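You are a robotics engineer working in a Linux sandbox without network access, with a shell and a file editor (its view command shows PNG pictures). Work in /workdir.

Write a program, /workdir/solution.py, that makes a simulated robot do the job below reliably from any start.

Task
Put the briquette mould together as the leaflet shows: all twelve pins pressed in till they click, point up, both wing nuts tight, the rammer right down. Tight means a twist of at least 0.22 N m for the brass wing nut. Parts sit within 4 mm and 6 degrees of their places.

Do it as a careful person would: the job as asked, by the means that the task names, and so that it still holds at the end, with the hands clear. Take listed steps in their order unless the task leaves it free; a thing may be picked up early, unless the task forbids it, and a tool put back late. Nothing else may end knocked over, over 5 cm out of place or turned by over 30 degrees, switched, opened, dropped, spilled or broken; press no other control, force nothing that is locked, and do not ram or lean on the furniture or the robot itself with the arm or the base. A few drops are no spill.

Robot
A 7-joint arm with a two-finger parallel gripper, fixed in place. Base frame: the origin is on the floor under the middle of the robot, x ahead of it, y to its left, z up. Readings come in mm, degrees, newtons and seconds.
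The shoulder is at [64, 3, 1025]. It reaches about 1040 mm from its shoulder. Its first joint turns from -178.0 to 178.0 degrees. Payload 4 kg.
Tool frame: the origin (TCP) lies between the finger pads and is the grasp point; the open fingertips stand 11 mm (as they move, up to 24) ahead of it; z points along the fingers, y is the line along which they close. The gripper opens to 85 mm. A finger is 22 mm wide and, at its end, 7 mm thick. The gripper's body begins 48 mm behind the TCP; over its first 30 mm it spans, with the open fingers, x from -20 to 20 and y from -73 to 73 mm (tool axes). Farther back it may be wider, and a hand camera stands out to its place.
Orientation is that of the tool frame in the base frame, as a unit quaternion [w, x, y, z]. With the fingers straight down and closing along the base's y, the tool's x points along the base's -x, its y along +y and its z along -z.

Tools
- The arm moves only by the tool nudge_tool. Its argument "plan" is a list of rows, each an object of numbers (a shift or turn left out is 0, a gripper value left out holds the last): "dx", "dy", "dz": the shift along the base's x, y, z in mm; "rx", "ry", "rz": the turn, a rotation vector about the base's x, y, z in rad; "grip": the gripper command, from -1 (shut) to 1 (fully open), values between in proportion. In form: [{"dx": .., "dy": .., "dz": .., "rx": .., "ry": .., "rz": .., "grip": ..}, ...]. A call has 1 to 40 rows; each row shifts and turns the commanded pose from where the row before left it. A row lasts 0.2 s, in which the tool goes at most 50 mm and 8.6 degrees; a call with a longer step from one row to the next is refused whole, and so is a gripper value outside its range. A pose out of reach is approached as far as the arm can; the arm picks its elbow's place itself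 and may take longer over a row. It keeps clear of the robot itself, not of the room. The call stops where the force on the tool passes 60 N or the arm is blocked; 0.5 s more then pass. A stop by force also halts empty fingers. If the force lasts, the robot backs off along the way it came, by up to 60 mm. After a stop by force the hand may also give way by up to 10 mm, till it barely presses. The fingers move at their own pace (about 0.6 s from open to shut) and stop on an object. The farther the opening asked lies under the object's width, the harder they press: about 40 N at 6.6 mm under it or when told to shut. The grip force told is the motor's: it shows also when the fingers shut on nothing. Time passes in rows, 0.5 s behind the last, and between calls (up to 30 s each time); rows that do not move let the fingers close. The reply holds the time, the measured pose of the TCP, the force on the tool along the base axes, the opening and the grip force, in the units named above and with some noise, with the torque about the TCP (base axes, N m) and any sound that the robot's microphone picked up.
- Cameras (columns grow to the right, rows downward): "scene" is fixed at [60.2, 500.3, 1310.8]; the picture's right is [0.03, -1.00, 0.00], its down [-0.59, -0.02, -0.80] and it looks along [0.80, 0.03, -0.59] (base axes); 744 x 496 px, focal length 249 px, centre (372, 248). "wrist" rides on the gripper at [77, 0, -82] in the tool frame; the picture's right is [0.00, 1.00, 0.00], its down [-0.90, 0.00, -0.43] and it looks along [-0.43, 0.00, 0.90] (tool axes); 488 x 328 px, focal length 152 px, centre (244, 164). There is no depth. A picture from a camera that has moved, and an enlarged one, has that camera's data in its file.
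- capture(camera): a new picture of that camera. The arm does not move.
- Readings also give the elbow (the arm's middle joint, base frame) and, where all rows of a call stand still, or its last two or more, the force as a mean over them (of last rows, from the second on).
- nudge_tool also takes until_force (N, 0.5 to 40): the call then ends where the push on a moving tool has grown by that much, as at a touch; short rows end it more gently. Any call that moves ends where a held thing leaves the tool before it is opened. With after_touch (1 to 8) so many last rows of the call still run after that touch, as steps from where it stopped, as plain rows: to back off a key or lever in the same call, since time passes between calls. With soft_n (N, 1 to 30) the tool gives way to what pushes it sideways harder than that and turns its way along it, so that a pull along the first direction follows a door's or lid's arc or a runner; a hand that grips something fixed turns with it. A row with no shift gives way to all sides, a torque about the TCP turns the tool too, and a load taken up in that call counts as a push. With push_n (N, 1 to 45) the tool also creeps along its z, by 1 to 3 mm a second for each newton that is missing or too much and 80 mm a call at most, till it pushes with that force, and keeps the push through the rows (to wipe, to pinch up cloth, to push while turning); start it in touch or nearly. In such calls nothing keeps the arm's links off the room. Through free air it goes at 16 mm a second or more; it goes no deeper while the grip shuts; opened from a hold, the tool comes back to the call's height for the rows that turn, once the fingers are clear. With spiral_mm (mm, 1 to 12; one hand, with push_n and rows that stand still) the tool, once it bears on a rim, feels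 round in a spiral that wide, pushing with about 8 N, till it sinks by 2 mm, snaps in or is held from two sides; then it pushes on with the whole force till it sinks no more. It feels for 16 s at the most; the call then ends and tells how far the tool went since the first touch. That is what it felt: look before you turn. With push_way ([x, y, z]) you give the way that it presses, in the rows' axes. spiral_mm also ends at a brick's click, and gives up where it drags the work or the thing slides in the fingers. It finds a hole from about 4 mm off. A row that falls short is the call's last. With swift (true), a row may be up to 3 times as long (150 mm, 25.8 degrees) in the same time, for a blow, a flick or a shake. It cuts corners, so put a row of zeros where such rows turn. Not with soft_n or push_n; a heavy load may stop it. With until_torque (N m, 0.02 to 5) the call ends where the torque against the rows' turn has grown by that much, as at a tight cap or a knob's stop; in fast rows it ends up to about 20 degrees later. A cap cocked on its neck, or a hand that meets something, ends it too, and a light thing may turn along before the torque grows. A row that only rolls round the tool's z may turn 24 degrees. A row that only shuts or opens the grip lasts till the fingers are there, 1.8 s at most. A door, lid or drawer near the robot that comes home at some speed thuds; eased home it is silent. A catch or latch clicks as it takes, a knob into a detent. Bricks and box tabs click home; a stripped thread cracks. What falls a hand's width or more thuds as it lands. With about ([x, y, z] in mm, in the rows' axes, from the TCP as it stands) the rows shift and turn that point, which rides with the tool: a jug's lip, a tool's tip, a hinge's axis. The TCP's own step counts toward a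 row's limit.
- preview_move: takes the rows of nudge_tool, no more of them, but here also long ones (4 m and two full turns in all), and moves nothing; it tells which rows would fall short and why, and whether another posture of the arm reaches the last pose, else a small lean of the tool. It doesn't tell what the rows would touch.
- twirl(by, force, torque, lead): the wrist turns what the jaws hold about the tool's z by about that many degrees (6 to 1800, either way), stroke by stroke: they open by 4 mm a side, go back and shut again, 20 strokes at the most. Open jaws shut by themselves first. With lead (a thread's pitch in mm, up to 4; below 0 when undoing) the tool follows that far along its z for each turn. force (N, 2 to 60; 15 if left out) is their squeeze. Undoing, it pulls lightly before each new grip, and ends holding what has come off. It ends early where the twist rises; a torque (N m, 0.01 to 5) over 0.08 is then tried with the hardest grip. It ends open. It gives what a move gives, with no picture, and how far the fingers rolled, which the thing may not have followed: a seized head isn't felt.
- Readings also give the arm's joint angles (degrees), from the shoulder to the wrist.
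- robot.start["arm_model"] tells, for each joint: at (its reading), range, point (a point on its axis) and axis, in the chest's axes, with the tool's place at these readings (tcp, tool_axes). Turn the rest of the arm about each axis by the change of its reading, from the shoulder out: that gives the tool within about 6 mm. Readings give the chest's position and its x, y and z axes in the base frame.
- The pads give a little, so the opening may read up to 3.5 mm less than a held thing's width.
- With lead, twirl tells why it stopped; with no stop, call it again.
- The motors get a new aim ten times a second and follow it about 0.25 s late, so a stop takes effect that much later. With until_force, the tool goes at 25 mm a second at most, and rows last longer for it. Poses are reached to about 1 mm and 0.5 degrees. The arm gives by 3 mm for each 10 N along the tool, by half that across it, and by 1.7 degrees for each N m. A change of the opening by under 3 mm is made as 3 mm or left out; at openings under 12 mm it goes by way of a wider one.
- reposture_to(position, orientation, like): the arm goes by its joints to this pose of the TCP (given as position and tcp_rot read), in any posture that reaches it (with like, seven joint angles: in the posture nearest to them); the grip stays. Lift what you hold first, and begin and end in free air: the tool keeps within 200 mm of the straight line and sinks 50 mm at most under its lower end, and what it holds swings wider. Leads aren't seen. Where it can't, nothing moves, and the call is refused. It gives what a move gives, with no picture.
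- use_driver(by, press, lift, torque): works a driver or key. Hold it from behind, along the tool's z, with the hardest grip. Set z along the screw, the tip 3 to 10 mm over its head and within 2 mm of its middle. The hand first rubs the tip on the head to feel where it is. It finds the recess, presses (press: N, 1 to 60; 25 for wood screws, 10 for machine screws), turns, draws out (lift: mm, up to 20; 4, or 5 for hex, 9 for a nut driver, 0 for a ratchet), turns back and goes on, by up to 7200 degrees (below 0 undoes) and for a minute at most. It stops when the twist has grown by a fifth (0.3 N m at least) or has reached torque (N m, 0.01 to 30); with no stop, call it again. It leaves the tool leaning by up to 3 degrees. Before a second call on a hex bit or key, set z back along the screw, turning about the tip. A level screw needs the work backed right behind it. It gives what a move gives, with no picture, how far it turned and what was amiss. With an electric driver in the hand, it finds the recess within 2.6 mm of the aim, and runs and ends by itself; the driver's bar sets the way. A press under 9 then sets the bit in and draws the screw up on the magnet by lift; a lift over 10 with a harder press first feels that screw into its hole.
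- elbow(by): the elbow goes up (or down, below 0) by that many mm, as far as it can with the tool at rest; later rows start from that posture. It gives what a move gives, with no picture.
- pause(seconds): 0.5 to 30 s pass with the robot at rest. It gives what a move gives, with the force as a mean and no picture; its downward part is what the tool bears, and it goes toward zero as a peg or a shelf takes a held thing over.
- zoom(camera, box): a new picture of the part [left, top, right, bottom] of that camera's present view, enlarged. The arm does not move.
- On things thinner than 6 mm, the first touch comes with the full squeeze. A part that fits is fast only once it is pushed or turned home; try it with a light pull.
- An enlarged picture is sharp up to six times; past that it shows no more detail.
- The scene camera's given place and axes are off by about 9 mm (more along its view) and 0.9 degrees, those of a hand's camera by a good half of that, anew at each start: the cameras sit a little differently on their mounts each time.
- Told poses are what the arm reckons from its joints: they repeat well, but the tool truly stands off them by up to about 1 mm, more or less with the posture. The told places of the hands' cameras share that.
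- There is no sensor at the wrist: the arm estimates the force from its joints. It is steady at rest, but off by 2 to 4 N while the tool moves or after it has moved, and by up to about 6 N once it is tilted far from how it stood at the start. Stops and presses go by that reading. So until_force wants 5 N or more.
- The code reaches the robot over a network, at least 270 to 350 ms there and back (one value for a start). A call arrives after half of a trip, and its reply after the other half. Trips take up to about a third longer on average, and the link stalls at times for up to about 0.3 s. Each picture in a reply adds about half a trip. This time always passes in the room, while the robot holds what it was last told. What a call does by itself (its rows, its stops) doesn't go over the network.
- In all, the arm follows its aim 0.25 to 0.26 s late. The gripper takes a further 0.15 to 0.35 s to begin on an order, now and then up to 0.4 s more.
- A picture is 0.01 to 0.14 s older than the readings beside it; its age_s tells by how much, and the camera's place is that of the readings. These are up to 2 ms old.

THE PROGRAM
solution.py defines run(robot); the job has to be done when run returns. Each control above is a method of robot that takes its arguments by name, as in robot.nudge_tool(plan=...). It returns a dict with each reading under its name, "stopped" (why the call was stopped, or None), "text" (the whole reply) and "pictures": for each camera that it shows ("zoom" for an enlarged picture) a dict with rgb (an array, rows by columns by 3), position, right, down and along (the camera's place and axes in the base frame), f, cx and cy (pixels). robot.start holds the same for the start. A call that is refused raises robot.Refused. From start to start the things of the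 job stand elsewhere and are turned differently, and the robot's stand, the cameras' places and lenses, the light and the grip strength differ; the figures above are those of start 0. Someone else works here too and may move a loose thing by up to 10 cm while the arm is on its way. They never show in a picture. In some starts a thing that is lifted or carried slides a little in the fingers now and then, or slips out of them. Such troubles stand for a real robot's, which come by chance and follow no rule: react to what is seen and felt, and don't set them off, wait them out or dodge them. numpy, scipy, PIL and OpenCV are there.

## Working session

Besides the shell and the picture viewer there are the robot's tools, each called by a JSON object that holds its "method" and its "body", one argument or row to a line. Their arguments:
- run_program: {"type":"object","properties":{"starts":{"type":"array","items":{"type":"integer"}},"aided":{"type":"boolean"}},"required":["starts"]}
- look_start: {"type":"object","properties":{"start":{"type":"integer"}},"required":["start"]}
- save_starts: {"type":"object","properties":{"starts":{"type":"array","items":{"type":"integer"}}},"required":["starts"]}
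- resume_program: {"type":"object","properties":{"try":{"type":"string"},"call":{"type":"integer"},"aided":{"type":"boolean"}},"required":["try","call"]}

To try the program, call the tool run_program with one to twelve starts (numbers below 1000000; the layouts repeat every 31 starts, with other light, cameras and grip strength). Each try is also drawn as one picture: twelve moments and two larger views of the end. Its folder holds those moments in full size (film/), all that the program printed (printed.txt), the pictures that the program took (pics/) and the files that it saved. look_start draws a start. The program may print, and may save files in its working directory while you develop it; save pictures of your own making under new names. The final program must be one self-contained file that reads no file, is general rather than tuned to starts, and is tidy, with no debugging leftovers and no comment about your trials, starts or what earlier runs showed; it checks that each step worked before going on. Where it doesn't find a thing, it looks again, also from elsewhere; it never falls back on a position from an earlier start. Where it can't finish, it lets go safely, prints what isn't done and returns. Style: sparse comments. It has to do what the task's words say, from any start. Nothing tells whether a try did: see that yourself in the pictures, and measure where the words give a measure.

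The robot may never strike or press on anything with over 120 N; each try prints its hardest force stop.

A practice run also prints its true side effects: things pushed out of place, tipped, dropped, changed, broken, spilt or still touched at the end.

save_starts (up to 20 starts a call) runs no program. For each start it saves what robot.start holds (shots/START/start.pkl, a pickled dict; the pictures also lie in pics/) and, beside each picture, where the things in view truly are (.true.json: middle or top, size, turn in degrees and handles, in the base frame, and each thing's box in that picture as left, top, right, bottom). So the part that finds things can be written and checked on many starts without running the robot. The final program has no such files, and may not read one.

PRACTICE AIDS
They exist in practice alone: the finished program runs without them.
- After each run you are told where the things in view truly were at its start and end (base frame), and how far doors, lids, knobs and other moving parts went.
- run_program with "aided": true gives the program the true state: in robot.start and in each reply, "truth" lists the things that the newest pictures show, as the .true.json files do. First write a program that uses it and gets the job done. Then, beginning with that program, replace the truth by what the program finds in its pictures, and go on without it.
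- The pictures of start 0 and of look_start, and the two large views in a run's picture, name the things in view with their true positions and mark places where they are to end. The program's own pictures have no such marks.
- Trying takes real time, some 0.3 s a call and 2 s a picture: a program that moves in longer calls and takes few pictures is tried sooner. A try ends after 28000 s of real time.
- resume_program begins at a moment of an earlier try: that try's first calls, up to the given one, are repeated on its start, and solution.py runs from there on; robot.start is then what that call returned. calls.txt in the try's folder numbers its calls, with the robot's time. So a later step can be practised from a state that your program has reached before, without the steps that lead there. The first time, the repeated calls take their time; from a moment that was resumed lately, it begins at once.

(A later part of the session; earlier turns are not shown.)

```bash
cd /workdir && sed -n 330,730p src/g_job.py; cat /tmp/x1.py; cat dev/off.py; cat dev/again.sh dev/full.sh dev/build.sh
```

```text
                if clicked or left + arm.pose[2, 3] - z < rim - 8:
                    break
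            arm.move(shift(z=16) @ arm.aim, step=10, still=1)
        else:
            raise Snag("a pin did not find its hole")
        arm.grip(16.5)
        self.held = None
        arm.rise(PIN_GRIP + 30)
        if clicked:
            self.seated.add(k)
        return clicked or self.press_home(k)

    def press_home(self, k):
        """Presses on the point of the pin that stands in the hole."""
        arm, hole = self.arm, apply(self.base, HOLES[k])
        self.travel(down(hole + (PIN_LENGTH + 32) * UP, self.hole_yaw(k)[0]), 0)
        arm.touch(30, 6)
        clicked = arm.clicked | self.push(34, 26)
        top = arm.pose[2, 3] - tip_ahead(0) - self.level(PIN_LENGTH - PIN_DEPTH)
        arm.rise(45)
        note('home', k, clicked, top)  # dev
        if home := clicked or abs(top) < 1.5:
            self.seated.add(k)
        else:
            self.lost_at["pin"] = hole
        return home

    def push(self, depth, force):
        """Presses straight down, making up for the way that the arm bends. True at a click."""
        arm = self.arm
        arm.move(shift(*polar(-0.11 * depth, arm.azimuth(arm.aim[:3, 3]), -depth)) @ arm.aim, step=4, until_force=force)
        note('push', arm.heard, between(arm.aim, arm.pose), apply(inv(self.base), arm.pose[:3, 3]), arm.reply['force'])  # dev
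        return arm.clicked

    def fit_pin(self, k):
        self.recount_pins(everywhere=False)
        for name in self.loose_pins():
            for free in set(range(len(HOLES))) - self.seated:
                T = self.things.get(name)
                if T is not None and lean_of(T) < 8 and gap(T[:3, 3], apply(self.base, HOLES[free])) < 4 and T[2, 3] < self.level(-3):
                    del self.things[name]
                    self.press_home(free)
        if k in self.seated:
            return True
        if not self.next_pin():
            self.recount_pins(everywhere=True)
        if not self.next_pin():
            if not any(self.shove(name) for name in self.loose_pins()):
                raise Trouble("a pin is missing or out of the fingers' reach")
            self.put_off = {}
        return self.take_pin(self.next_pin(), k) and self.set_pin(k)

    def in_the_way(self, name):
        return (abs(apply(inv(self.base) @ self.things[name], PIN_LENGTH / 2 * UP)[:2]) < (110, 75)).all()

    def next_pin(self):
        """Pins that are in the way on the base come first, then those that stand, then those that lie."""
        def rank(name):
            T = self.things[name]
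            in_rack = min(gap(apply(self.things["rack"], RACK), T[:3, 3])) < 4
            group = 0 if self.in_the_way(name) else 3 if lean_of(T) > 30 else 2 if in_rack else 1
            return group, gap(T[:3, 3], self.arm.shoulder) + gap(T[:3, 3], self.base[:3, 3])
        return min((name for name in self.loose_pins() if self.put_off.get(name) != len(self.seated)), key=rank, default=None)

    def press_pins(self):
        rack = apply(inv(self.base), self.things["rack"][:3, 3])
        for k in [0, 1, 2, 3] + sorted(range(4, 12), key=lambda k: (-round(HOLES[k, 1]), -gap(HOLES[k], rack))):
            self.attempt(lambda: self.fit_pin(k))
        return True

    def check_pins(self):
        """A lifter that was raised again on the pins may have drawn some out."""
        self.doubted = {k for k in self.doubted if not self.press_home(k)}
        return not self.doubted

    # ---- the lifter

    def fit_lifter(self):
        shape = self.SHAPES["lifter"]
        self.follow_base()
        T, posts = self.locate("lifter"), [(0, y, POST_TOP) for y in (-POST_AT, POST_AT)]
        if self.over_seat(T):
            if self.check_seat("lifter", posts):
                return True
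            T = self.locate("lifter")
        grasps = [Grasp(T @ down([0, y, POST_TOP - depth], yaw, tilt) @ shift(z=-tip_ahead(15)), 15, 30,
                        2 * abs(np.sin(np.radians(yaw))) - 0.1 * depth)
                  for y in (-POST_AT, POST_AT) for yaw in range(0, 360, 15) for tilt in range(0, 50, 8) for depth in (26, 22, 18)]
        seats = [self.base @ turn(z=a) for a in (0, 180)]
        grasp, goal, _ = self.choose("lifter", grasps, [shift(z=10) @ S for S in seats], (40, 85), self.bulk("lifter")[:2])
        if grasp is None:
            raise Trouble("the lifter cannot be reached")
        seat = inv(self.base) @ shift(z=-10) @ goal
        note('grasp', apply(inv(T), grasp.tool[:3, 3]), yaw_of(inv(T) @ grasp.tool), tilt_of(grasp.tool))  # dev
        if gap(T[:3, 3], self.base[:3, 3]) < 50:
            self.doubted = set(self.seated)
        if not self.take("lifter", grasp, shape):
            return False
        self.slip_on(shape, seat, PIN_LENGTH + 5, (10,))
        self.release(8, 75)
        return self.check_seat("lifter", posts)

    # ---- the barrel

    def wall_grasps(self, T, angles, tilts, depths):
        """Grasps of the wall, with the part of the pads that is below the rim centred on it."""
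        pad = box(np.linspace(-11, 11, 12), (0,), -np.arange(37.0))
        for tilt in tilts:
            for depth in depths:
                tip = down([0, 0, -depth], 0, tilt)
                below = apply(tip, pad)[apply(tip, pad)[:, 2] < 0, 0]
                if apply(tip, [-14, 0, -42])[2] > 3:
                    tool = shift(-(below.min() + below.max()) / 2) @ tip @ shift(z=-tip_ahead(3))
                    for a, flip in [(a, flip) for a in angles for flip in (-90, 90)]:
                        yield Grasp(T @ stand(polar(BARREL_WALL - 0.4, a, BARREL_HIGH), a + flip) @ tool, 3.5, 20, -0.15 * depth)

    def fit_barrel(self):
        shape = self.SHAPES["barrel"]
        self.follow_base()
        T, rim = self.locate("barrel"), [(0, y, BARREL_HIGH) for y in (-BARREL_WALL, BARREL_WALL)]
        if self.over_seat(T):
            if self.check_seat("barrel", rim):
                return True
            T = self.locate("barrel")
        seats = [self.base @ SEATS["barrel"] @ turn(z=a) for a in (0, 180)]
        grasp, goal, _ = self.choose("barrel", list(self.wall_grasps(T, (-90, 90), (0, 8, 16), (17, 14))),
                                     [shift(z=8) @ S for S in seats], (40, 80))
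        if grasp is None:
            return self.fetch_barrel(T)
        seat = inv(self.base) @ shift(z=-8) @ goal
        note('grasp', apply(inv(T), grasp.tool[:3, 3]), yaw_of(inv(T) @ grasp.tool), tilt_of(grasp.tool))  # dev
        if not self.take("barrel", grasp, shape):
            return False
        self.slip_on(shape, seat, PIN_LENGTH, (30, 0))
        self.release(7, 45)
        return self.check_seat("barrel", rim)

    def fetch_barrel(self, T):
        """Stands the barrel nearer, where the hand can take it from straight above."""
        spot = self.free_spot("barrel", 62, self.on_base(200, -40))
        goals = [stand(spot, yaw_of(self.base) + a) for a in (0, 180, 30, 210, -30, 150)]
        goals = [G for G in goals if self.relief("barrel").above(np.concatenate(self.bulk("barrel", shift(z=1) @ G))) > 0]
        grasps = list(self.wall_grasps(T, [a for a in range(0, 360, 10) if 25 < a % 180 < 155], range(0, 66, 5), (20, 16, 12, 9, 6)))
        grasp, goal, _ = self.choose("barrel", grasps, goals, (40, 30), self.bulk("barrel")[1:])
        if grasp is None:
            raise Trouble("the barrel cannot be reached")
        note('grasp', apply(inv(T), grasp.tool[:3, 3]), yaw_of(inv(T) @ grasp.tool), tilt_of(grasp.tool), 'to', pp(inv(self.base) @ goal))  # dev
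        if self.take("barrel", grasp, self.SHAPES["barrel"]):
            self.see_held(self.SHAPES["barrel"])
            self.set_down(goal)
        return False

    # ---- the wing nuts

    def measure_nut(self, name, near):
        """True if a nut other than the one already known lies there."""
        above = max(105, near[2] - self.level() + 45)
        for ways in (((-60, 25), (0, -8), (60, 25)), ((-90, 12), (-20, 20), (35, 10))):
            T, share = NUT_PATCH.find([self.view(near, 36, side, lean, above, 0) for side, lean in ways], near)
            note('nut', name, near, share, T is not None and (pp(inv(self.base) @ T), T[2, :3].round(2)), truth('nut', near))  # dev
            if not 0.25 < share < 0.65:
                break
            near = np.r_[apply(T, NUT_MIDDLE)[:2], near[2]]
        if share > 0.6 and all(norm(apply(T, NUT_MIDDLE) - p) > 9 for p in self.nuts()):
            self.things[name] = T
        return name in self.things

    def nuts(self):
        return [apply(T, NUT_MIDDLE) for name, T in self.things.items() if name.startswith("nut")]

    def locate_nut(self, name):
        near = self.on_base(370, -50)
        if name in self.things:
            near = apply(self.things.pop(name), NUT_MIDDLE)
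            if self.measure_nut(name, near):
                return True
        tried = []
        for place in self.places("nut", near):
            view, relief = self.view(place, 150, 0, -5, 150, 0), self.relief()
            for p in sorted((relief.hit(view.eye, p, 8) for p in spot_nuts(view, place[2] + 6)), key=lambda p: gap(p, place)):
                fresh = all(gap(p, q) > 18 for q in tried + self.nuts())
                if fresh and abs(apply(inv(self.things["board"]), p)[1]) < 270 and gap(p, self.arm.shoulder) < 980:
                    tried.append(p)
                    if self.measure_nut(name, p):
                        return True
        return False

    def nut_grasps(self, name, most_askew):
        T, relief, points, grasps = self.things[name], self.relief(name), skin(NUT_PIECES), []
        for met, axis, askew in nut_holds(points):
            side = met @ axis
            middle = met.mean(0) + ((side.min() + side.max()) / 2 - side.mean()) * axis
            if askew <= most_askew and abs(T[2, :3] @ axis) < 0.75:
                grasps += pinches(apply(T, points), apply(T, middle), T[:3, :3] @ axis, np.ptp(side), relief, 0.08 * askew)
        return grasps

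    def lying_goals(self, name, spot, upright):
        """Ways to lay the nut at the spot with the same side up, and what it would cost to stand it up from each."""
        T = self.things[name]
        roll = 180 - np.copysign(90 - np.copysign(17, T[2, 0]), T[2, 1])
        goals = [stand(spot + HUB_RADIUS * UP, a) @ turn(y=90) @ turn(z=roll) @ shift(*-NUT_MIDDLE) for a in range(0, 360, 15)]
        self.things[name], costs = goals[0], []
        grasps = self.nut_grasps(name, 0)
        for G in goals:
            self.things[name] = G
            turned = [Grasp(G @ inv(goals[0]) @ g.tool, g.width, g.opening, g.cost) for g in grasps]
            costs.append(min(self.choose(name, turned, upright[::2])[2], 6))
        self.things[name] = T
        return goals, list(ndimage.uniform_filter1d(np.array(costs, float) - min(costs), 3, mode="wrap"))

    def right_nut(self, name):
        """Stands the nut on its hub near the robot, or else lays it there so that this can be done next."""
        T, spot = self.things[name], self.free_spot(name, 50, self.on_base(175, -50))
        upright = [stand(spot, a) for a in range(0, 360, 15)]
        grasp, goal, cost = self.choose(name, self.nut_grasps(name, 20), upright)
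        note('upright', grasp and (round(grasp.width), round(grasp.cost, 1), round(tilt_of(grasp.tool)), round(tilt_of(goal @ inv(T) @ grasp.tool))), cost)  # dev
        if cost > -1.5:
            goals, costs = self.lying_goals(name, spot, upright)
            other = self.choose(name, self.nut_grasps(name, 50), goals, costs=costs)
            grasp, goal, cost = other if other[2] < cost - 2 else (grasp, goal, cost)
            note('flat', grasp and (round(grasp.width), round(grasp.cost, 1), round(tilt_of(grasp.tool)), round(tilt_of(goal @ inv(T) @ grasp.tool))), cost)  # dev
        if grasp is None:
            if not self.shove(name):
                raise Trouble("a wing nut cannot be reached")
        elif self.take(name, grasp, NUT):
            self.see_held(NUT)
            self.set_down(goal)

    def find_nuts(self):
        for name in ("nut 0", "nut 1"):
            if name not in self.things:
                self.locate_nut(name)
        return True

    def fit_nut(self, name, x):
        """Takes an upright nut by its hub and runs it down the stud at x."""
        if not self.locate_nut(name):
            raise Trouble("a wing nut was not found")
        T = self.things[name]
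        if gap(T[:3, 3], self.on_base(x, 0)) < 5 and NUT_SEAT - 3 < T[2, 3] - self.level() < STUD_TOP - 2:
            return self.go_to_nut(name, x) and self.run_down(name, x)
        grasps = [Grasp(stand(T[:3, 3], yaw_of(T)) @ down([0, 0, 3], a) @ shift(z=-tip_ahead(16.6)), 16.6, 30) for a in (0, 180)]
        stud = self.on_base(x, 0, STUD_TOP + 5)
        grasp = self.choose(name, grasps, [stand(stud, a) for a in range(0, 360, 60)])[0] if lean_of(T) < 8 else None
        if grasp is None:
            self.right_nut(name)
            return False
        self.things[name] = stand(T[:3, 3], yaw_of(T))
        if not self.take(name, grasp, NUT):
            return False
        self.start_nut(x)
        return self.run_down(name, x)

    def twist(self, axis, by, step, still=2, **stops):
        """Turns the hand about the stud, following its thread. True if it was stopped."""
        arm, angles = self.arm, np.linspace(0, by, int(abs(by) / step) + 2)[1:]
        poses = [stand(axis + PITCH * a / 360 * UP, a) @ shift(*-axis) @ arm.aim for a in angles]
        return arm.run(poses + poses[-1:] * still, **stops)

    def start_nut(self, x):
        """Sets the held nut on the stud and turns it till a light pull shows that the thread has it."""
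        arm = self.arm
        yaw = arm.azimuth(self.on_base(x, 0)) + 90 + yaw_of(arm.pose @ self.held[1]) - arm.roll_of(arm.pose)
        across = apply(inv(self.base), arm.aim[:3, 3])[0] * x < 0
        behind_barrel = [self.on_base(s * 0.8 * x, 88) for s in (-1, 1)]
        self.carry(stand(self.on_base(x, 0, STUD_TOP + 12), yaw), [behind_barrel if across else ()])
        self.keep_base()
        for aside in ASIDE:
            goal = stand(self.on_base(x, 0, STUD_TOP) + aside, yaw)
            left = self.lower(goal, 6, 14)
            self.twist(self.on_base(x, 0), -179, 12, until_torque=0.6)
            low, before = arm.aim, arm.pose[2, 3]
            held = arm.move(shift(z=12) @ low, step=1.5, until_force=7)
            note('stud', left, held, arm.pose[2, 3] - before, arm.reply['force'], arm.width)  # dev
            self.check_hold()
            if held:
                arm.move(low, still=1)
                name, held = self.held
                self.things[name], self.held = arm.pose @ held, None
                return
            arm.move(shift(z=10) @ goal @ inv(self.held[1]), still=1)
        raise Snag("a wing nut does not take the thread")

    def see_nut(self, name, axis):
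        """Measures the height and turn of the nut on its stud. False if it is not there."""
        known = stand(np.r_[axis[:2], self.things[name][2, 3]], yaw_of(self.things[name]))
        view, best = self.arm.look(known[:3, 3] + NUT_MIDDLE, 30), (known, 0.0)
        for a in (0, 30, -30, 60, -60, 90):
            if best[1] < 0.75:
                best = max(best, fit([view], NUT, known @ turn(z=a), (0.5, 0.5, 5, 0.5, 0.5, 10), (3, 2, 1, 1)), key=lambda f: f[1])
        self.things[name] = stand(np.r_[axis[:2], best[0][2, 3]], yaw_of(best[0]))
        note('on stud', best[0][2, 3] - self.level(), best[1], between(known, best[0])[[0, 1, 5]], self.arm.reply['moment'][2])  # dev
        return best[1] > 0.45

    def go_to_nut(self, name, x):
        self.follow_base()
        axis, T = self.on_base(x, 0), self.things[name]
        az = self.arm.azimuth(axis)
        self.travel(down(np.r_[axis[:2], T[2, 3] + 35], az + wrap(yaw_of(T) - az, 180)), 50)
        return True

    def stroke(self, name, axis, most, step):
        """Takes the hub of the nut on its stud and turns it down by that much at most. Returns the turn, and if it was stopped."""
        arm, T, az = self.arm, self.things[name], self.arm.azimuth(axis)
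        roll = 70 + wrap(yaw_of(T) - az - 70, 180)
        back, goal = arm.roll_of(arm.aim) - az - roll, down(T[:3, 3] + (3 + tip_ahead(16.6)) * UP, az + roll)
        rolls = [arm.aim @ turn(z=a) for a in np.linspace(0, back, int(abs(back) / 23) + 2)[1:]]
        arm.run(rolls + arm.path(rolls[-1], goal, 15, 5) + [goal])
        arm.settle()
        arm.run([goal] * 2)
        arm.grip(0)
        stopped = self.twist(axis, -min(most, 100 + roll), step, until_torque=0.55)
        by = az + roll - arm.roll_of(arm.pose)
        self.things[name] = T @ stand(-PITCH * by / 360 * UP, -by)
        return by, stopped

    def open_on_nut(self, name, axis):
        self.arm.grip(50)
        if not self.see_nut(name, axis):
            raise Snag("a wing nut was not seen on its stud")
        return self.things[name][2, 3] - self.level(NUT_SEAT)

    def run_down(self, name, x):
        """Turns the nut till it is just over the barrel's ear. Tightened by itself, it would cock the barrel."""
        axis, heights = self.on_base(x, 0), np.zeros(0)
        for _ in range(30):
            heights = np.r_[heights[-6:], self.open_on_nut(name, axis)]
            left = (np.median(heights) - 0.3) / PITCH * 360
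            by, stopped = self.stroke(name, axis, min(left, 179), 12) if left > 25 else (0, True)
            heights -= PITCH * by / 360
            if stopped:
                self.arm.grip(50)
                self.arm.rise(45)
                return True
        raise Trouble("a wing nut does not run down its stud")

    def tighten(self, name, x):
        self.go_to_nut(name, x)
        arm, axis, idle = self.arm, self.on_base(x, 0), [self.arm.reply["moment"][2]]
        for _ in range(12):
            self.open_on_nut(name, axis)
            idle.append(arm.reply["moment"][2])
            stopped = self.stroke(name, axis, 179, 8)[1]
            held = inv(arm.pose) @ self.things[name]
            tight = (stopped or arm.reply["moment"][2] - np.mean(idle) > 0.4) and self.ease_home(axis, np.mean(idle))
            self.things[name] = arm.pose @ held
            if tight:
                self.twist(axis, 3, 3)
                if self.open_on_nut(name, axis) < 1.8:
                    arm.rise(45)
                    return True
        raise Trouble("a wing nut does not get tight on the barrel's ear")

    def ease_home(self, axis, idle):
        """Turns on in small steps. True once the twist is well above what is asked, False if it stays slack."""
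        twists, tight = [], False
        while len(twists) < 15:
            self.twist(axis, -4, 5, 4)
            twists.append(self.arm.reply["moment"][2] - idle)
            tight = twists[-1] > 0.9 or np.sum(twists[-2:]) > 2 * 0.62
            if tight or len(twists) > 2 and np.mean(twists[-3:]) < 0.25:
                break
        note('tighten', np.array(twists) * 10, self.arm.width, self.arm.heard, truth('nut', axis), truth('barrel'))  # dev
        return tight

    # ---- the rammer

    def fit_rammer(self):
        shape = self.SHAPES["rammer"]
        self.follow_base()
        if "rammer" in self.things and gap(self.things["rammer"][:3, 3], self.base[:3, 3]) < 20 and self.press_rammer(20):
            return True
        T = self.locate("rammer")
        grasps = [Grasp(T @ down([0, 0, KNOB_AT], yaw, tilt) @ shift(z=10 - tip_ahead(34)), 34, 56)
                  for yaw in range(0, 360, 10) for tilt in range(0, 66, 5)]
        seats = [self.base @ SEATS["rammer"] @ turn(z=a) for a in range(0, 360, 90)]
        grasp, goal, _ = self.choose("rammer", grasps, seats, (60, 110))
        if grasp is None:
            raise Trouble("the rammer cannot be reached")
        seat = inv(self.base) @ goal
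        note('grasp', apply(inv(T), grasp.tool[:3, 3]), yaw_of(inv(T) @ grasp.tool), tilt_of(grasp.tool))  # dev
        if not self.take("rammer", grasp, shape):
            return False
        self.slip_on(shape, seat, STUD_TOP + 22, (0,))
        self.release(16, 45)
        return self.press_rammer(12)

    def press_rammer(self, force):
        """Presses on the knob. True if the rammer is right down."""
        knob = np.r_[self.base[:2, 3], self.things["rammer"][2, 3] + RAMMER_HIGH]
        top = self.press_on(knob, force) - self.level(LIFTER_THICK + RAMMER_HIGH)
        note('knob', top, truth('rammer'))  # dev
        return abs(top) < 3
def sabotage(j,odds,seed):
    """drops held things now and then"""
    arm=j.arm; rng=np.random.default_rng(seed); run0=arm.run
    def run(poses,width=None,**kw):
        if j.held and not kw and width is None and len(poses)>6 and rng.random()<odds.get(j.held[0].split()[0],0):
            m=int(rng.uniform(0,1)*(len(poses)-3))
            if m and run0(poses[:m]): return True
            run0(poses[m:m+3],j.held_width+12); arm.grip(0); note('SABOTAGE',j.held[0],m,len(poses),apply(inv(j.base),(arm.pose@j.held[1])[:3,3])); arm.reply['stopped']='left the tool'; return True
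        return run0(poses,width,**kw)
    arm.run=run
def extra(j): sabotage(j,dict(pin=0.0,lifter=0.45,barrel=0.4,nut=0.12,rammer=0.5),int(abs(j.arm.aim[0,3]*10+j.arm.wide['rgb'].sum()))%9999)
# offline helpers: loads the sources, turns old logs into Views
import sys,glob,pickle,numpy as np,cv2
sys.path.insert(0,'/workdir/dev')
from mont import mont
np.set_printoptions(precision=2,suppress=True,linewidth=200)
for _f in sorted(glob.glob('/workdir/src/[a-y]_*.py')): exec(compile(open(_f).read(),_f,'exec'))
M0=shift(77,0,-82); M0[:3,:3]=Rotation.from_matrix([[0,-0.9028,-0.430],[1,0,0],[0,-0.430,0.9028]]).as_matrix()
def oldviews(f):
    L=pickle.load(open(f,'rb')); mount=M0.copy(); out=[]
    for l in L:
        v=View(l['pic']); tool=v.told@inv(M0); b=tool[:3,3]-l['r']['position']; out.append((l,tool,b))
    b=np.mean([o[2] for o in out],0); V=[]
    for l,tool,_ in out:
        tool[:3,3]-=b; v=View(l['pic'],tool,mount,l['r']['gripper_width']); v.tag=l['tag']; v.truth=l['z'].get('truth'); V.append(v)
    return V,mount
def draw(v,shape=None,T=None,k=2,span=None):
    im=cv2.resize(np.clip(v.rgb*(0.6+0.4*v.free[...,None]),0,255).astype(np.uint8),None,fx=k,fy=k,interpolation=cv2.INTER_CUBIC)
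    if shape is not None:
        P=shape.seen_from(apply(inv(T),v.eye))[0]
        for u in v.project(apply(T,P)): cv2.circle(im,tuple(np.clip(((u+.5)*k-.5)*16,-1e6,1e6).astype(int)),18,(255,0,255),-1,cv2.LINE_AA,4)
    return im
def ortho(v,T,half,ppm=4,grid=10):
    g=(np.arange(int(2*half*ppm))+.5)/ppm-half; U,W=np.meshgrid(g,-g)
    o=np.clip(v.sample(v.rgb,v.project(apply(T,np.stack([U,W,0*U],-1)))),0,255).astype(np.uint8).copy()
    for a in range(-int(half)//grid*grid,int(half)+1,grid):
        for b in range(-int(half)//grid*grid,int(half)+1,grid): cv2.circle(o,(int((a+half)*ppm),int((half-b)*ppm)),2 if a%(5*grid)==0 and b%(5*grid)==0 else 1,(255,0,255),-1)
    return o
def tr(v,name): return [t for t in v.truth if name in t['name']]
def pp(T): return '%s yaw %.1f lean %.1f'%(T[:3,3].round(2),yaw_of(T),lean_of(T))
def load(d,logged=True):
    D=pickle.load(open(d+'/log.pkl','rb')); V=[]; mount=D['views'][0]['mount'].copy()
    for l in D['views']:
        p=dict(l['pic']); p['rgb']=cv2.imdecode(p['rgb'],1); v=View(p,l['tool'],l['mount'] if logged else mount,l['width']); v.tag=l['tag']; v.truth=l['truth']; v.n=l['n']; v.width=l['width']; V.append(v)
    return V,mount,D
SURVEY=['runs/009_start%d'%s for s in (0,2,3,5,6,8,9,11,14,16,17,19)]
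def survey(d):
    V,mount,D=load(d,False); C=[v for v in V if v.tag=='cal']; T=D['state']['B']; sh=base_shape()
    T,q=calibrate(C,sh,T,mount); dz=D['state']['touch']-tip_ahead(0)-T[2,3]; mount[2,3]-=dz; T[2,3]+=dz
    C+=[v for v in V if v.tag in('over','area','rack')][:4]; T,q=calibrate(C,sh,T,mount)
    dz=D['state']['touch']-tip_ahead(0)-T[2,3]; mount[2,3]-=dz; T[2,3]+=dz
    G={}
    for v in V: G.setdefault(v.tag,[]).append(v)
    return G,T,q
def tpose(v,name,z=747):
    t=tr(v,name)[0]; return stand(t['centre'][:2]+[z],t['yaw'])
def note(*a): print('   ',*[np.round(x,1) if isinstance(x,(float,np.ndarray)) else x for x in a])
def truth(*a): return ''
def fakejob(d):
    G,B,q=survey(d); j=Job.__new__(Job); a=j.arm=Arm.__new__(Arm); a.shoulder=np.array([60,0,1025.]); a.aim=down(B[:3,3]+[0,0,150],45); a.mount=M0
    j.things={'base':B,'board':B@shift(0,60,-20),'rack':B@shift(-233.7,-4.8,65)}; j.seated=list(range(12)); j.fitted=set(); j.held=None; j.lost_at={}; j.put_off={}; j.tried=[]
    for n in ('lifter','barrel','rammer'):
        v=G[n][0]; j.things[n]=fit(G[n],Job.SHAPES[n],search([v],Job.SHAPES[n],tpose(v,n)[:3,3],110)[0][0],FREE,(8,5,3,1.5,1))[0]
    return j,G
import time,os
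class Stop(Exception): pass
def jobat(d,cp):
    V,mount,D=load(d); n,(a,dd)=D['state']['cp'][cp]; j=Job.__new__(Job); j.__dict__.update(dd); j.arm=Arm.__new__(Arm); j.arm.__dict__.update(a); j.tried=[]
    return j,V
# again.sh RUN k [extra dev file]: goes on after the step with that number
cd /workdir
( [ -n "$3" ] && cat $3; sed -e 's/^def run(/def body(/' -e "s/^    job = Job(robot)/    job = restore(robot)${3:+; extra(job)}/" -e "s/in enumerate(steps):/in list(enumerate(steps))[$2+1:]:/" src/z_run.py; echo 'def run(robot): guarded(body,robot)' ) > /tmp/again.py
python dev/resume.py $1 $2 /tmp/again.py
# full.sh [extra dev file]: the whole job under the spy
cd /workdir
( [ -n "$1" ] && cat $1; sed 's/^def run(/def body(/' src/z_run.py; echo 'def run(robot): guarded(body,robot)' ) > /tmp/full.py
[ -n "$1" ] && sed -i 's/^    job = Job(robot)/    job = Job(robot); extra(job)/' /tmp/full.py
sh dev/build.sh /tmp/full.py
# build.sh [dev script]: sources + dev wrapper + script -> solution.py ; no argument: the final program
cd /workdir
if [ -z "$1" ]; then cat src/[a-z]_*.py | grep -v '# dev$' > solution.py; else cat src/[a-y]_*.py dev/wrap.py $1 > solution.py; fi
python -m py_compile solution.py && wc -l solution.py
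```

```bash
cd /workdir && cp -r src /tmp/src_bak6 && cat dev/ed.py dev/wrap.py && cat /tmp/m9.py && tail -n 25 runs/029_start17/notes.txt | cut -c1-220
```

```text
def sub(f,a,b):
    f='/workdir/src/'+[x for x in __import__('os').listdir('/workdir/src') if x.startswith(f)][0]
    s=open(f).read(); assert s.count(a)==1,(f,s.count(a),a); open(f,'w').write(s.replace(a,b))
def cut(f,a,z,b):
    """replaces from a up to (not including) z"""
    f='/workdir/src/'+[x for x in __import__('os').listdir('/workdir/src') if x.startswith(f)][0]
    s=open(f).read(); assert s.count(a)==1,(f,s.count(a),a); i=s.index(a); k=s.index(z,i+1) if z else len(s); open(f,'w').write(s[:i]+b+s[k:])
# ---- dev only
import pickle,traceback
np.set_printoptions(precision=1,suppress=True,linewidth=200)
LOG=[];TXT=[];STATE={}
def note(*a): TXT.append('[%d %.0f] '%(Spy.n,Spy.t)+' '.join(str(np.round(x,2)) if isinstance(x,(float,np.ndarray)) else str(x) for x in a))
class Spy:
    n=0;t=0;truth=None;calls=[]
    def __init__(s,rb): s.rb=rb; s.start=rb.start; s.Refused=rb.Refused; Spy.truth=rb.start.get('truth')
    def __getattr__(s,name):
        def f(**kw):
            r=getattr(s.rb,name)(**kw); Spy.n+=1; Spy.t=r.get('time_s',Spy.t); Spy.truth=r.get('truth',Spy.truth)
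            Spy.calls.append((Spy.n,name,kw,{k:v for k,v in r.items() if k!='pictures'})); return r
        return f
_vi=View.__init__
_look=Arm.look
def look(s,*a,**k):
    keep={}
    def vi(v,pic,*b,**c): keep['pic']=pic; _vi(v,pic,*b,**c)
    View.__init__=vi; v=_look(s,*a,**k); View.__init__=_vi
    import sys; fr=sys._getframe(1); tag=STATE.pop('tag',None) or fr.f_code.co_name+'/'+fr.f_back.f_code.co_name
    p=dict(keep['pic']); p['rgb']=cv2.imencode('.png',p['rgb'])[1]
    LOG.append(dict(n=Spy.n,tag=tag,pic=p,tool=v.tool,width=s.width,mount=s.mount.copy(),truth=Spy.truth)); STATE['mount']=s.mount
    return v
Arm.look=look
def pp(T): return '%s y%.1f l%.1f'%(T[:3,3].round(1),yaw_of(T),lean_of(T))
def truth(name,near=None,r=60): return [(t['centre'],t['yaw'],t['tilt']) for t in Spy.truth or [] if name in t['name'] and (near is None or gap(t['centre'],near)<r)]
def guarded(body,robot):
    try: body(Spy(robot))
    except Exception: note(traceback.format_exc()); print(traceback.format_exc()[-250:])
    finally:
        pickle.dump(dict(views=LOG,calls=Spy.calls,state=STATE),open('log.pkl','wb')); open('notes.txt','w').write('\n'.join(TXT)+'\n')
import copy,base64
def checkpoint(j,label):
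    a={k:v for k,v in j.arm.__dict__.items() if k not in('robot','run')}; a['reply']={k:v for k,v in a['reply'].items() if k not in('pictures','truth')}
    a['wide']=dict(a['wide'],rgb=a['wide']['rgb'][:,:,:1]*0)
    STATE.setdefault('cp',{})[label]=(Spy.n,copy.deepcopy((a,{k:v for k,v in j.__dict__.items() if k not in('robot','arm')}))); note('== checkpoint',label)
def restore(robot):
    import zlib
    n,(a,d)=pickle.loads(zlib.decompress(base64.b64decode(RESUME))); j=Job.__new__(Job); j.__dict__.update(d); j.robot=robot; j.__dict__.setdefault('tried',[])
    j.arm=Arm.__new__(Arm); j.arm.__dict__.update(a); j.arm.robot=robot; j.arm.wide['rgb']=np.repeat(a['wide']['rgb'],3,2); Spy.n=n; return j
exec(open('/workdir/dev/off.py').read())
ims=[]
for d,ns,near in (('runs/029_start17',(231,235,241),(520,300,800)),('runs/029_start18',(262,268,304),(600,370,800))):
    V,m,D=load(d); W=[v for v in V if v.n in ns]; t=time.time()
    T,s=LIFTER.find(W,np.array(near,float)); print(pp(T),s,time.time()-t,apply(T,[0,0,20]),[(t['centre'],t['tilt']) for t in tr(W[0],'lifter')])
    ims+=[draw(v,LIFTER,T,k=1) for v in W]
mont(ims,cols=3,scale=1)
V,m,D=load('runs/029_start16'); v=[v for v in V if 'measure' in v.tag and 'nut' not in v.tag][-4]; r=redness(v.rgb); print(np.histogram(r,np.arange(-.3,1,.1))[0])
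[198 410] DROP lifter [519.9 407.1 917.8] left the tool [([486.0, 343.0, 866.0], 148.0, 14)]
[198 410] SNAG the lifter slipped from the fingers
[201 415] base [-0.1 -0.1  0. ] 0.49
[204 419] base [-0.4 -0.1 -0.1] 0.43
[207 423] base [-0.1  0.1 -0. ] 0.56
[213 435] locate lifter [466.7 353.5 766.5] y-45.0 l0.0 [465.6 353.8 766. ] y-43.7 l0.0 0.09 [([486.0, 343.0, 866.0], 148.0, 14)]
[217 444] locate lifter [489.1 337.6 835.5] y145.0 l0.0 [489.  339.6 846.5] y147.9 l14.7 0.62 [([486.0, 343.0, 866.0], 148.0, 14)]
[217 444] grasp [-3.4 74.3 42.4] 0.0 7.43
[219 449] check lifter [ 0.1 -0.1 -0.  -0.   0.  -0.1] 0.77
[221 454] take lifter [ 0.6  0.4 -0.1 -0.1 -0.2  0. ] tilt 7.43 width 15 16.0 [-0.3, 0.0, 0.2] [([486.0, 344.0, 866.0], 148.0, 14)]
[223 455] held lifter [ 1.1  0.7 -2.3 -0.  -0.   0.3] 0.83 [489.3 339.5 865.7] y148.2 l14.8 [([485.0, 343.0, 886.0], 148.0, 15)]
[226 464] SABOTAGE lifter 22 41 [ 75.2  -4.8 102.4]
[226 464] DROP lifter [492.6 366.7 915.8] left the tool [([560.0, 310.0, 829.0], 55.0, 66)]
[226 464] SNAG the lifter slipped from the fingers
[229 468] base [-0.2 -0.1  0. ] 0.89
[235 480] locate lifter [466.4 353.4 766.5] y-45.0 l0.0 [465.7 353.6 764.8] y-45.8 l0.0 0.22 [([560.0, 310.0, 829.0], 55.0, 66)]
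[239 491] locate lifter [470.5 334.9 766.5] y30.0 l0.0 [469.7 334.5 767.9] y30.0 l0.0 0.15 [([560.0, 310.0, 829.0], 55.0, 66)]
[245 506] locate lifter [466.4 353.4 766.5] y-45.0 l0.0 [466.  353.5 765. ] y-46.4 l0.0 0.22 [([560.0, 310.0, 829.0], 55.0, 66)]
[249 516] locate lifter [468.7 357.7 835.5] y45.0 l0.0 [468.7 357.5 833.3] y45.4 l0.0 0.15 [([560.0, 310.0, 829.0], 55.0, 66)]
[253 524] locate lifter [382.7 459.7 835.5] y90.0 l0.0 [381.4 459.5 834. ] y92.0 l0.0 0.04 [([560.0, 310.0, 829.0], 55.0, 66)]
[259 539] locate lifter [466.4 353.4 766.5] y-45.0 l0.0 [465.6 352.9 763.9] y-45.3 l0.0 0.25 [([560.0, 310.0, 829.0], 55.0, 66)]
[269 558] locate lifter [452.9 621.7 746.5] y80.0 l0.0 [454.1 623.6 736.2] y79.2 l0.0 0.11 [([560.0, 310.0, 829.0], 55.0, 66)]
[273 569] locate lifter [478.9 637.7 746.5] y80.0 l0.0 [479.5 636.6 745.6] y80.2 l0.0 0.07 [([560.0, 310.0, 829.0], 55.0, 66)]
[289 601] locate lifter [456.6 618.1 746.5] y80.0 l0.0 [458.3 617.9 753.3] y77.5 l0.0 0.3 [([560.0, 310.0, 829.0], 55.0, 66)]
[301 630] locate lifter [462.3 614.5 746.5] y80.0 l0.0 [461.9 619.6 744.2] y79.7 l22.4 0.18 [([560.0, 310.0, 829.0], 55.0, 66)]
```

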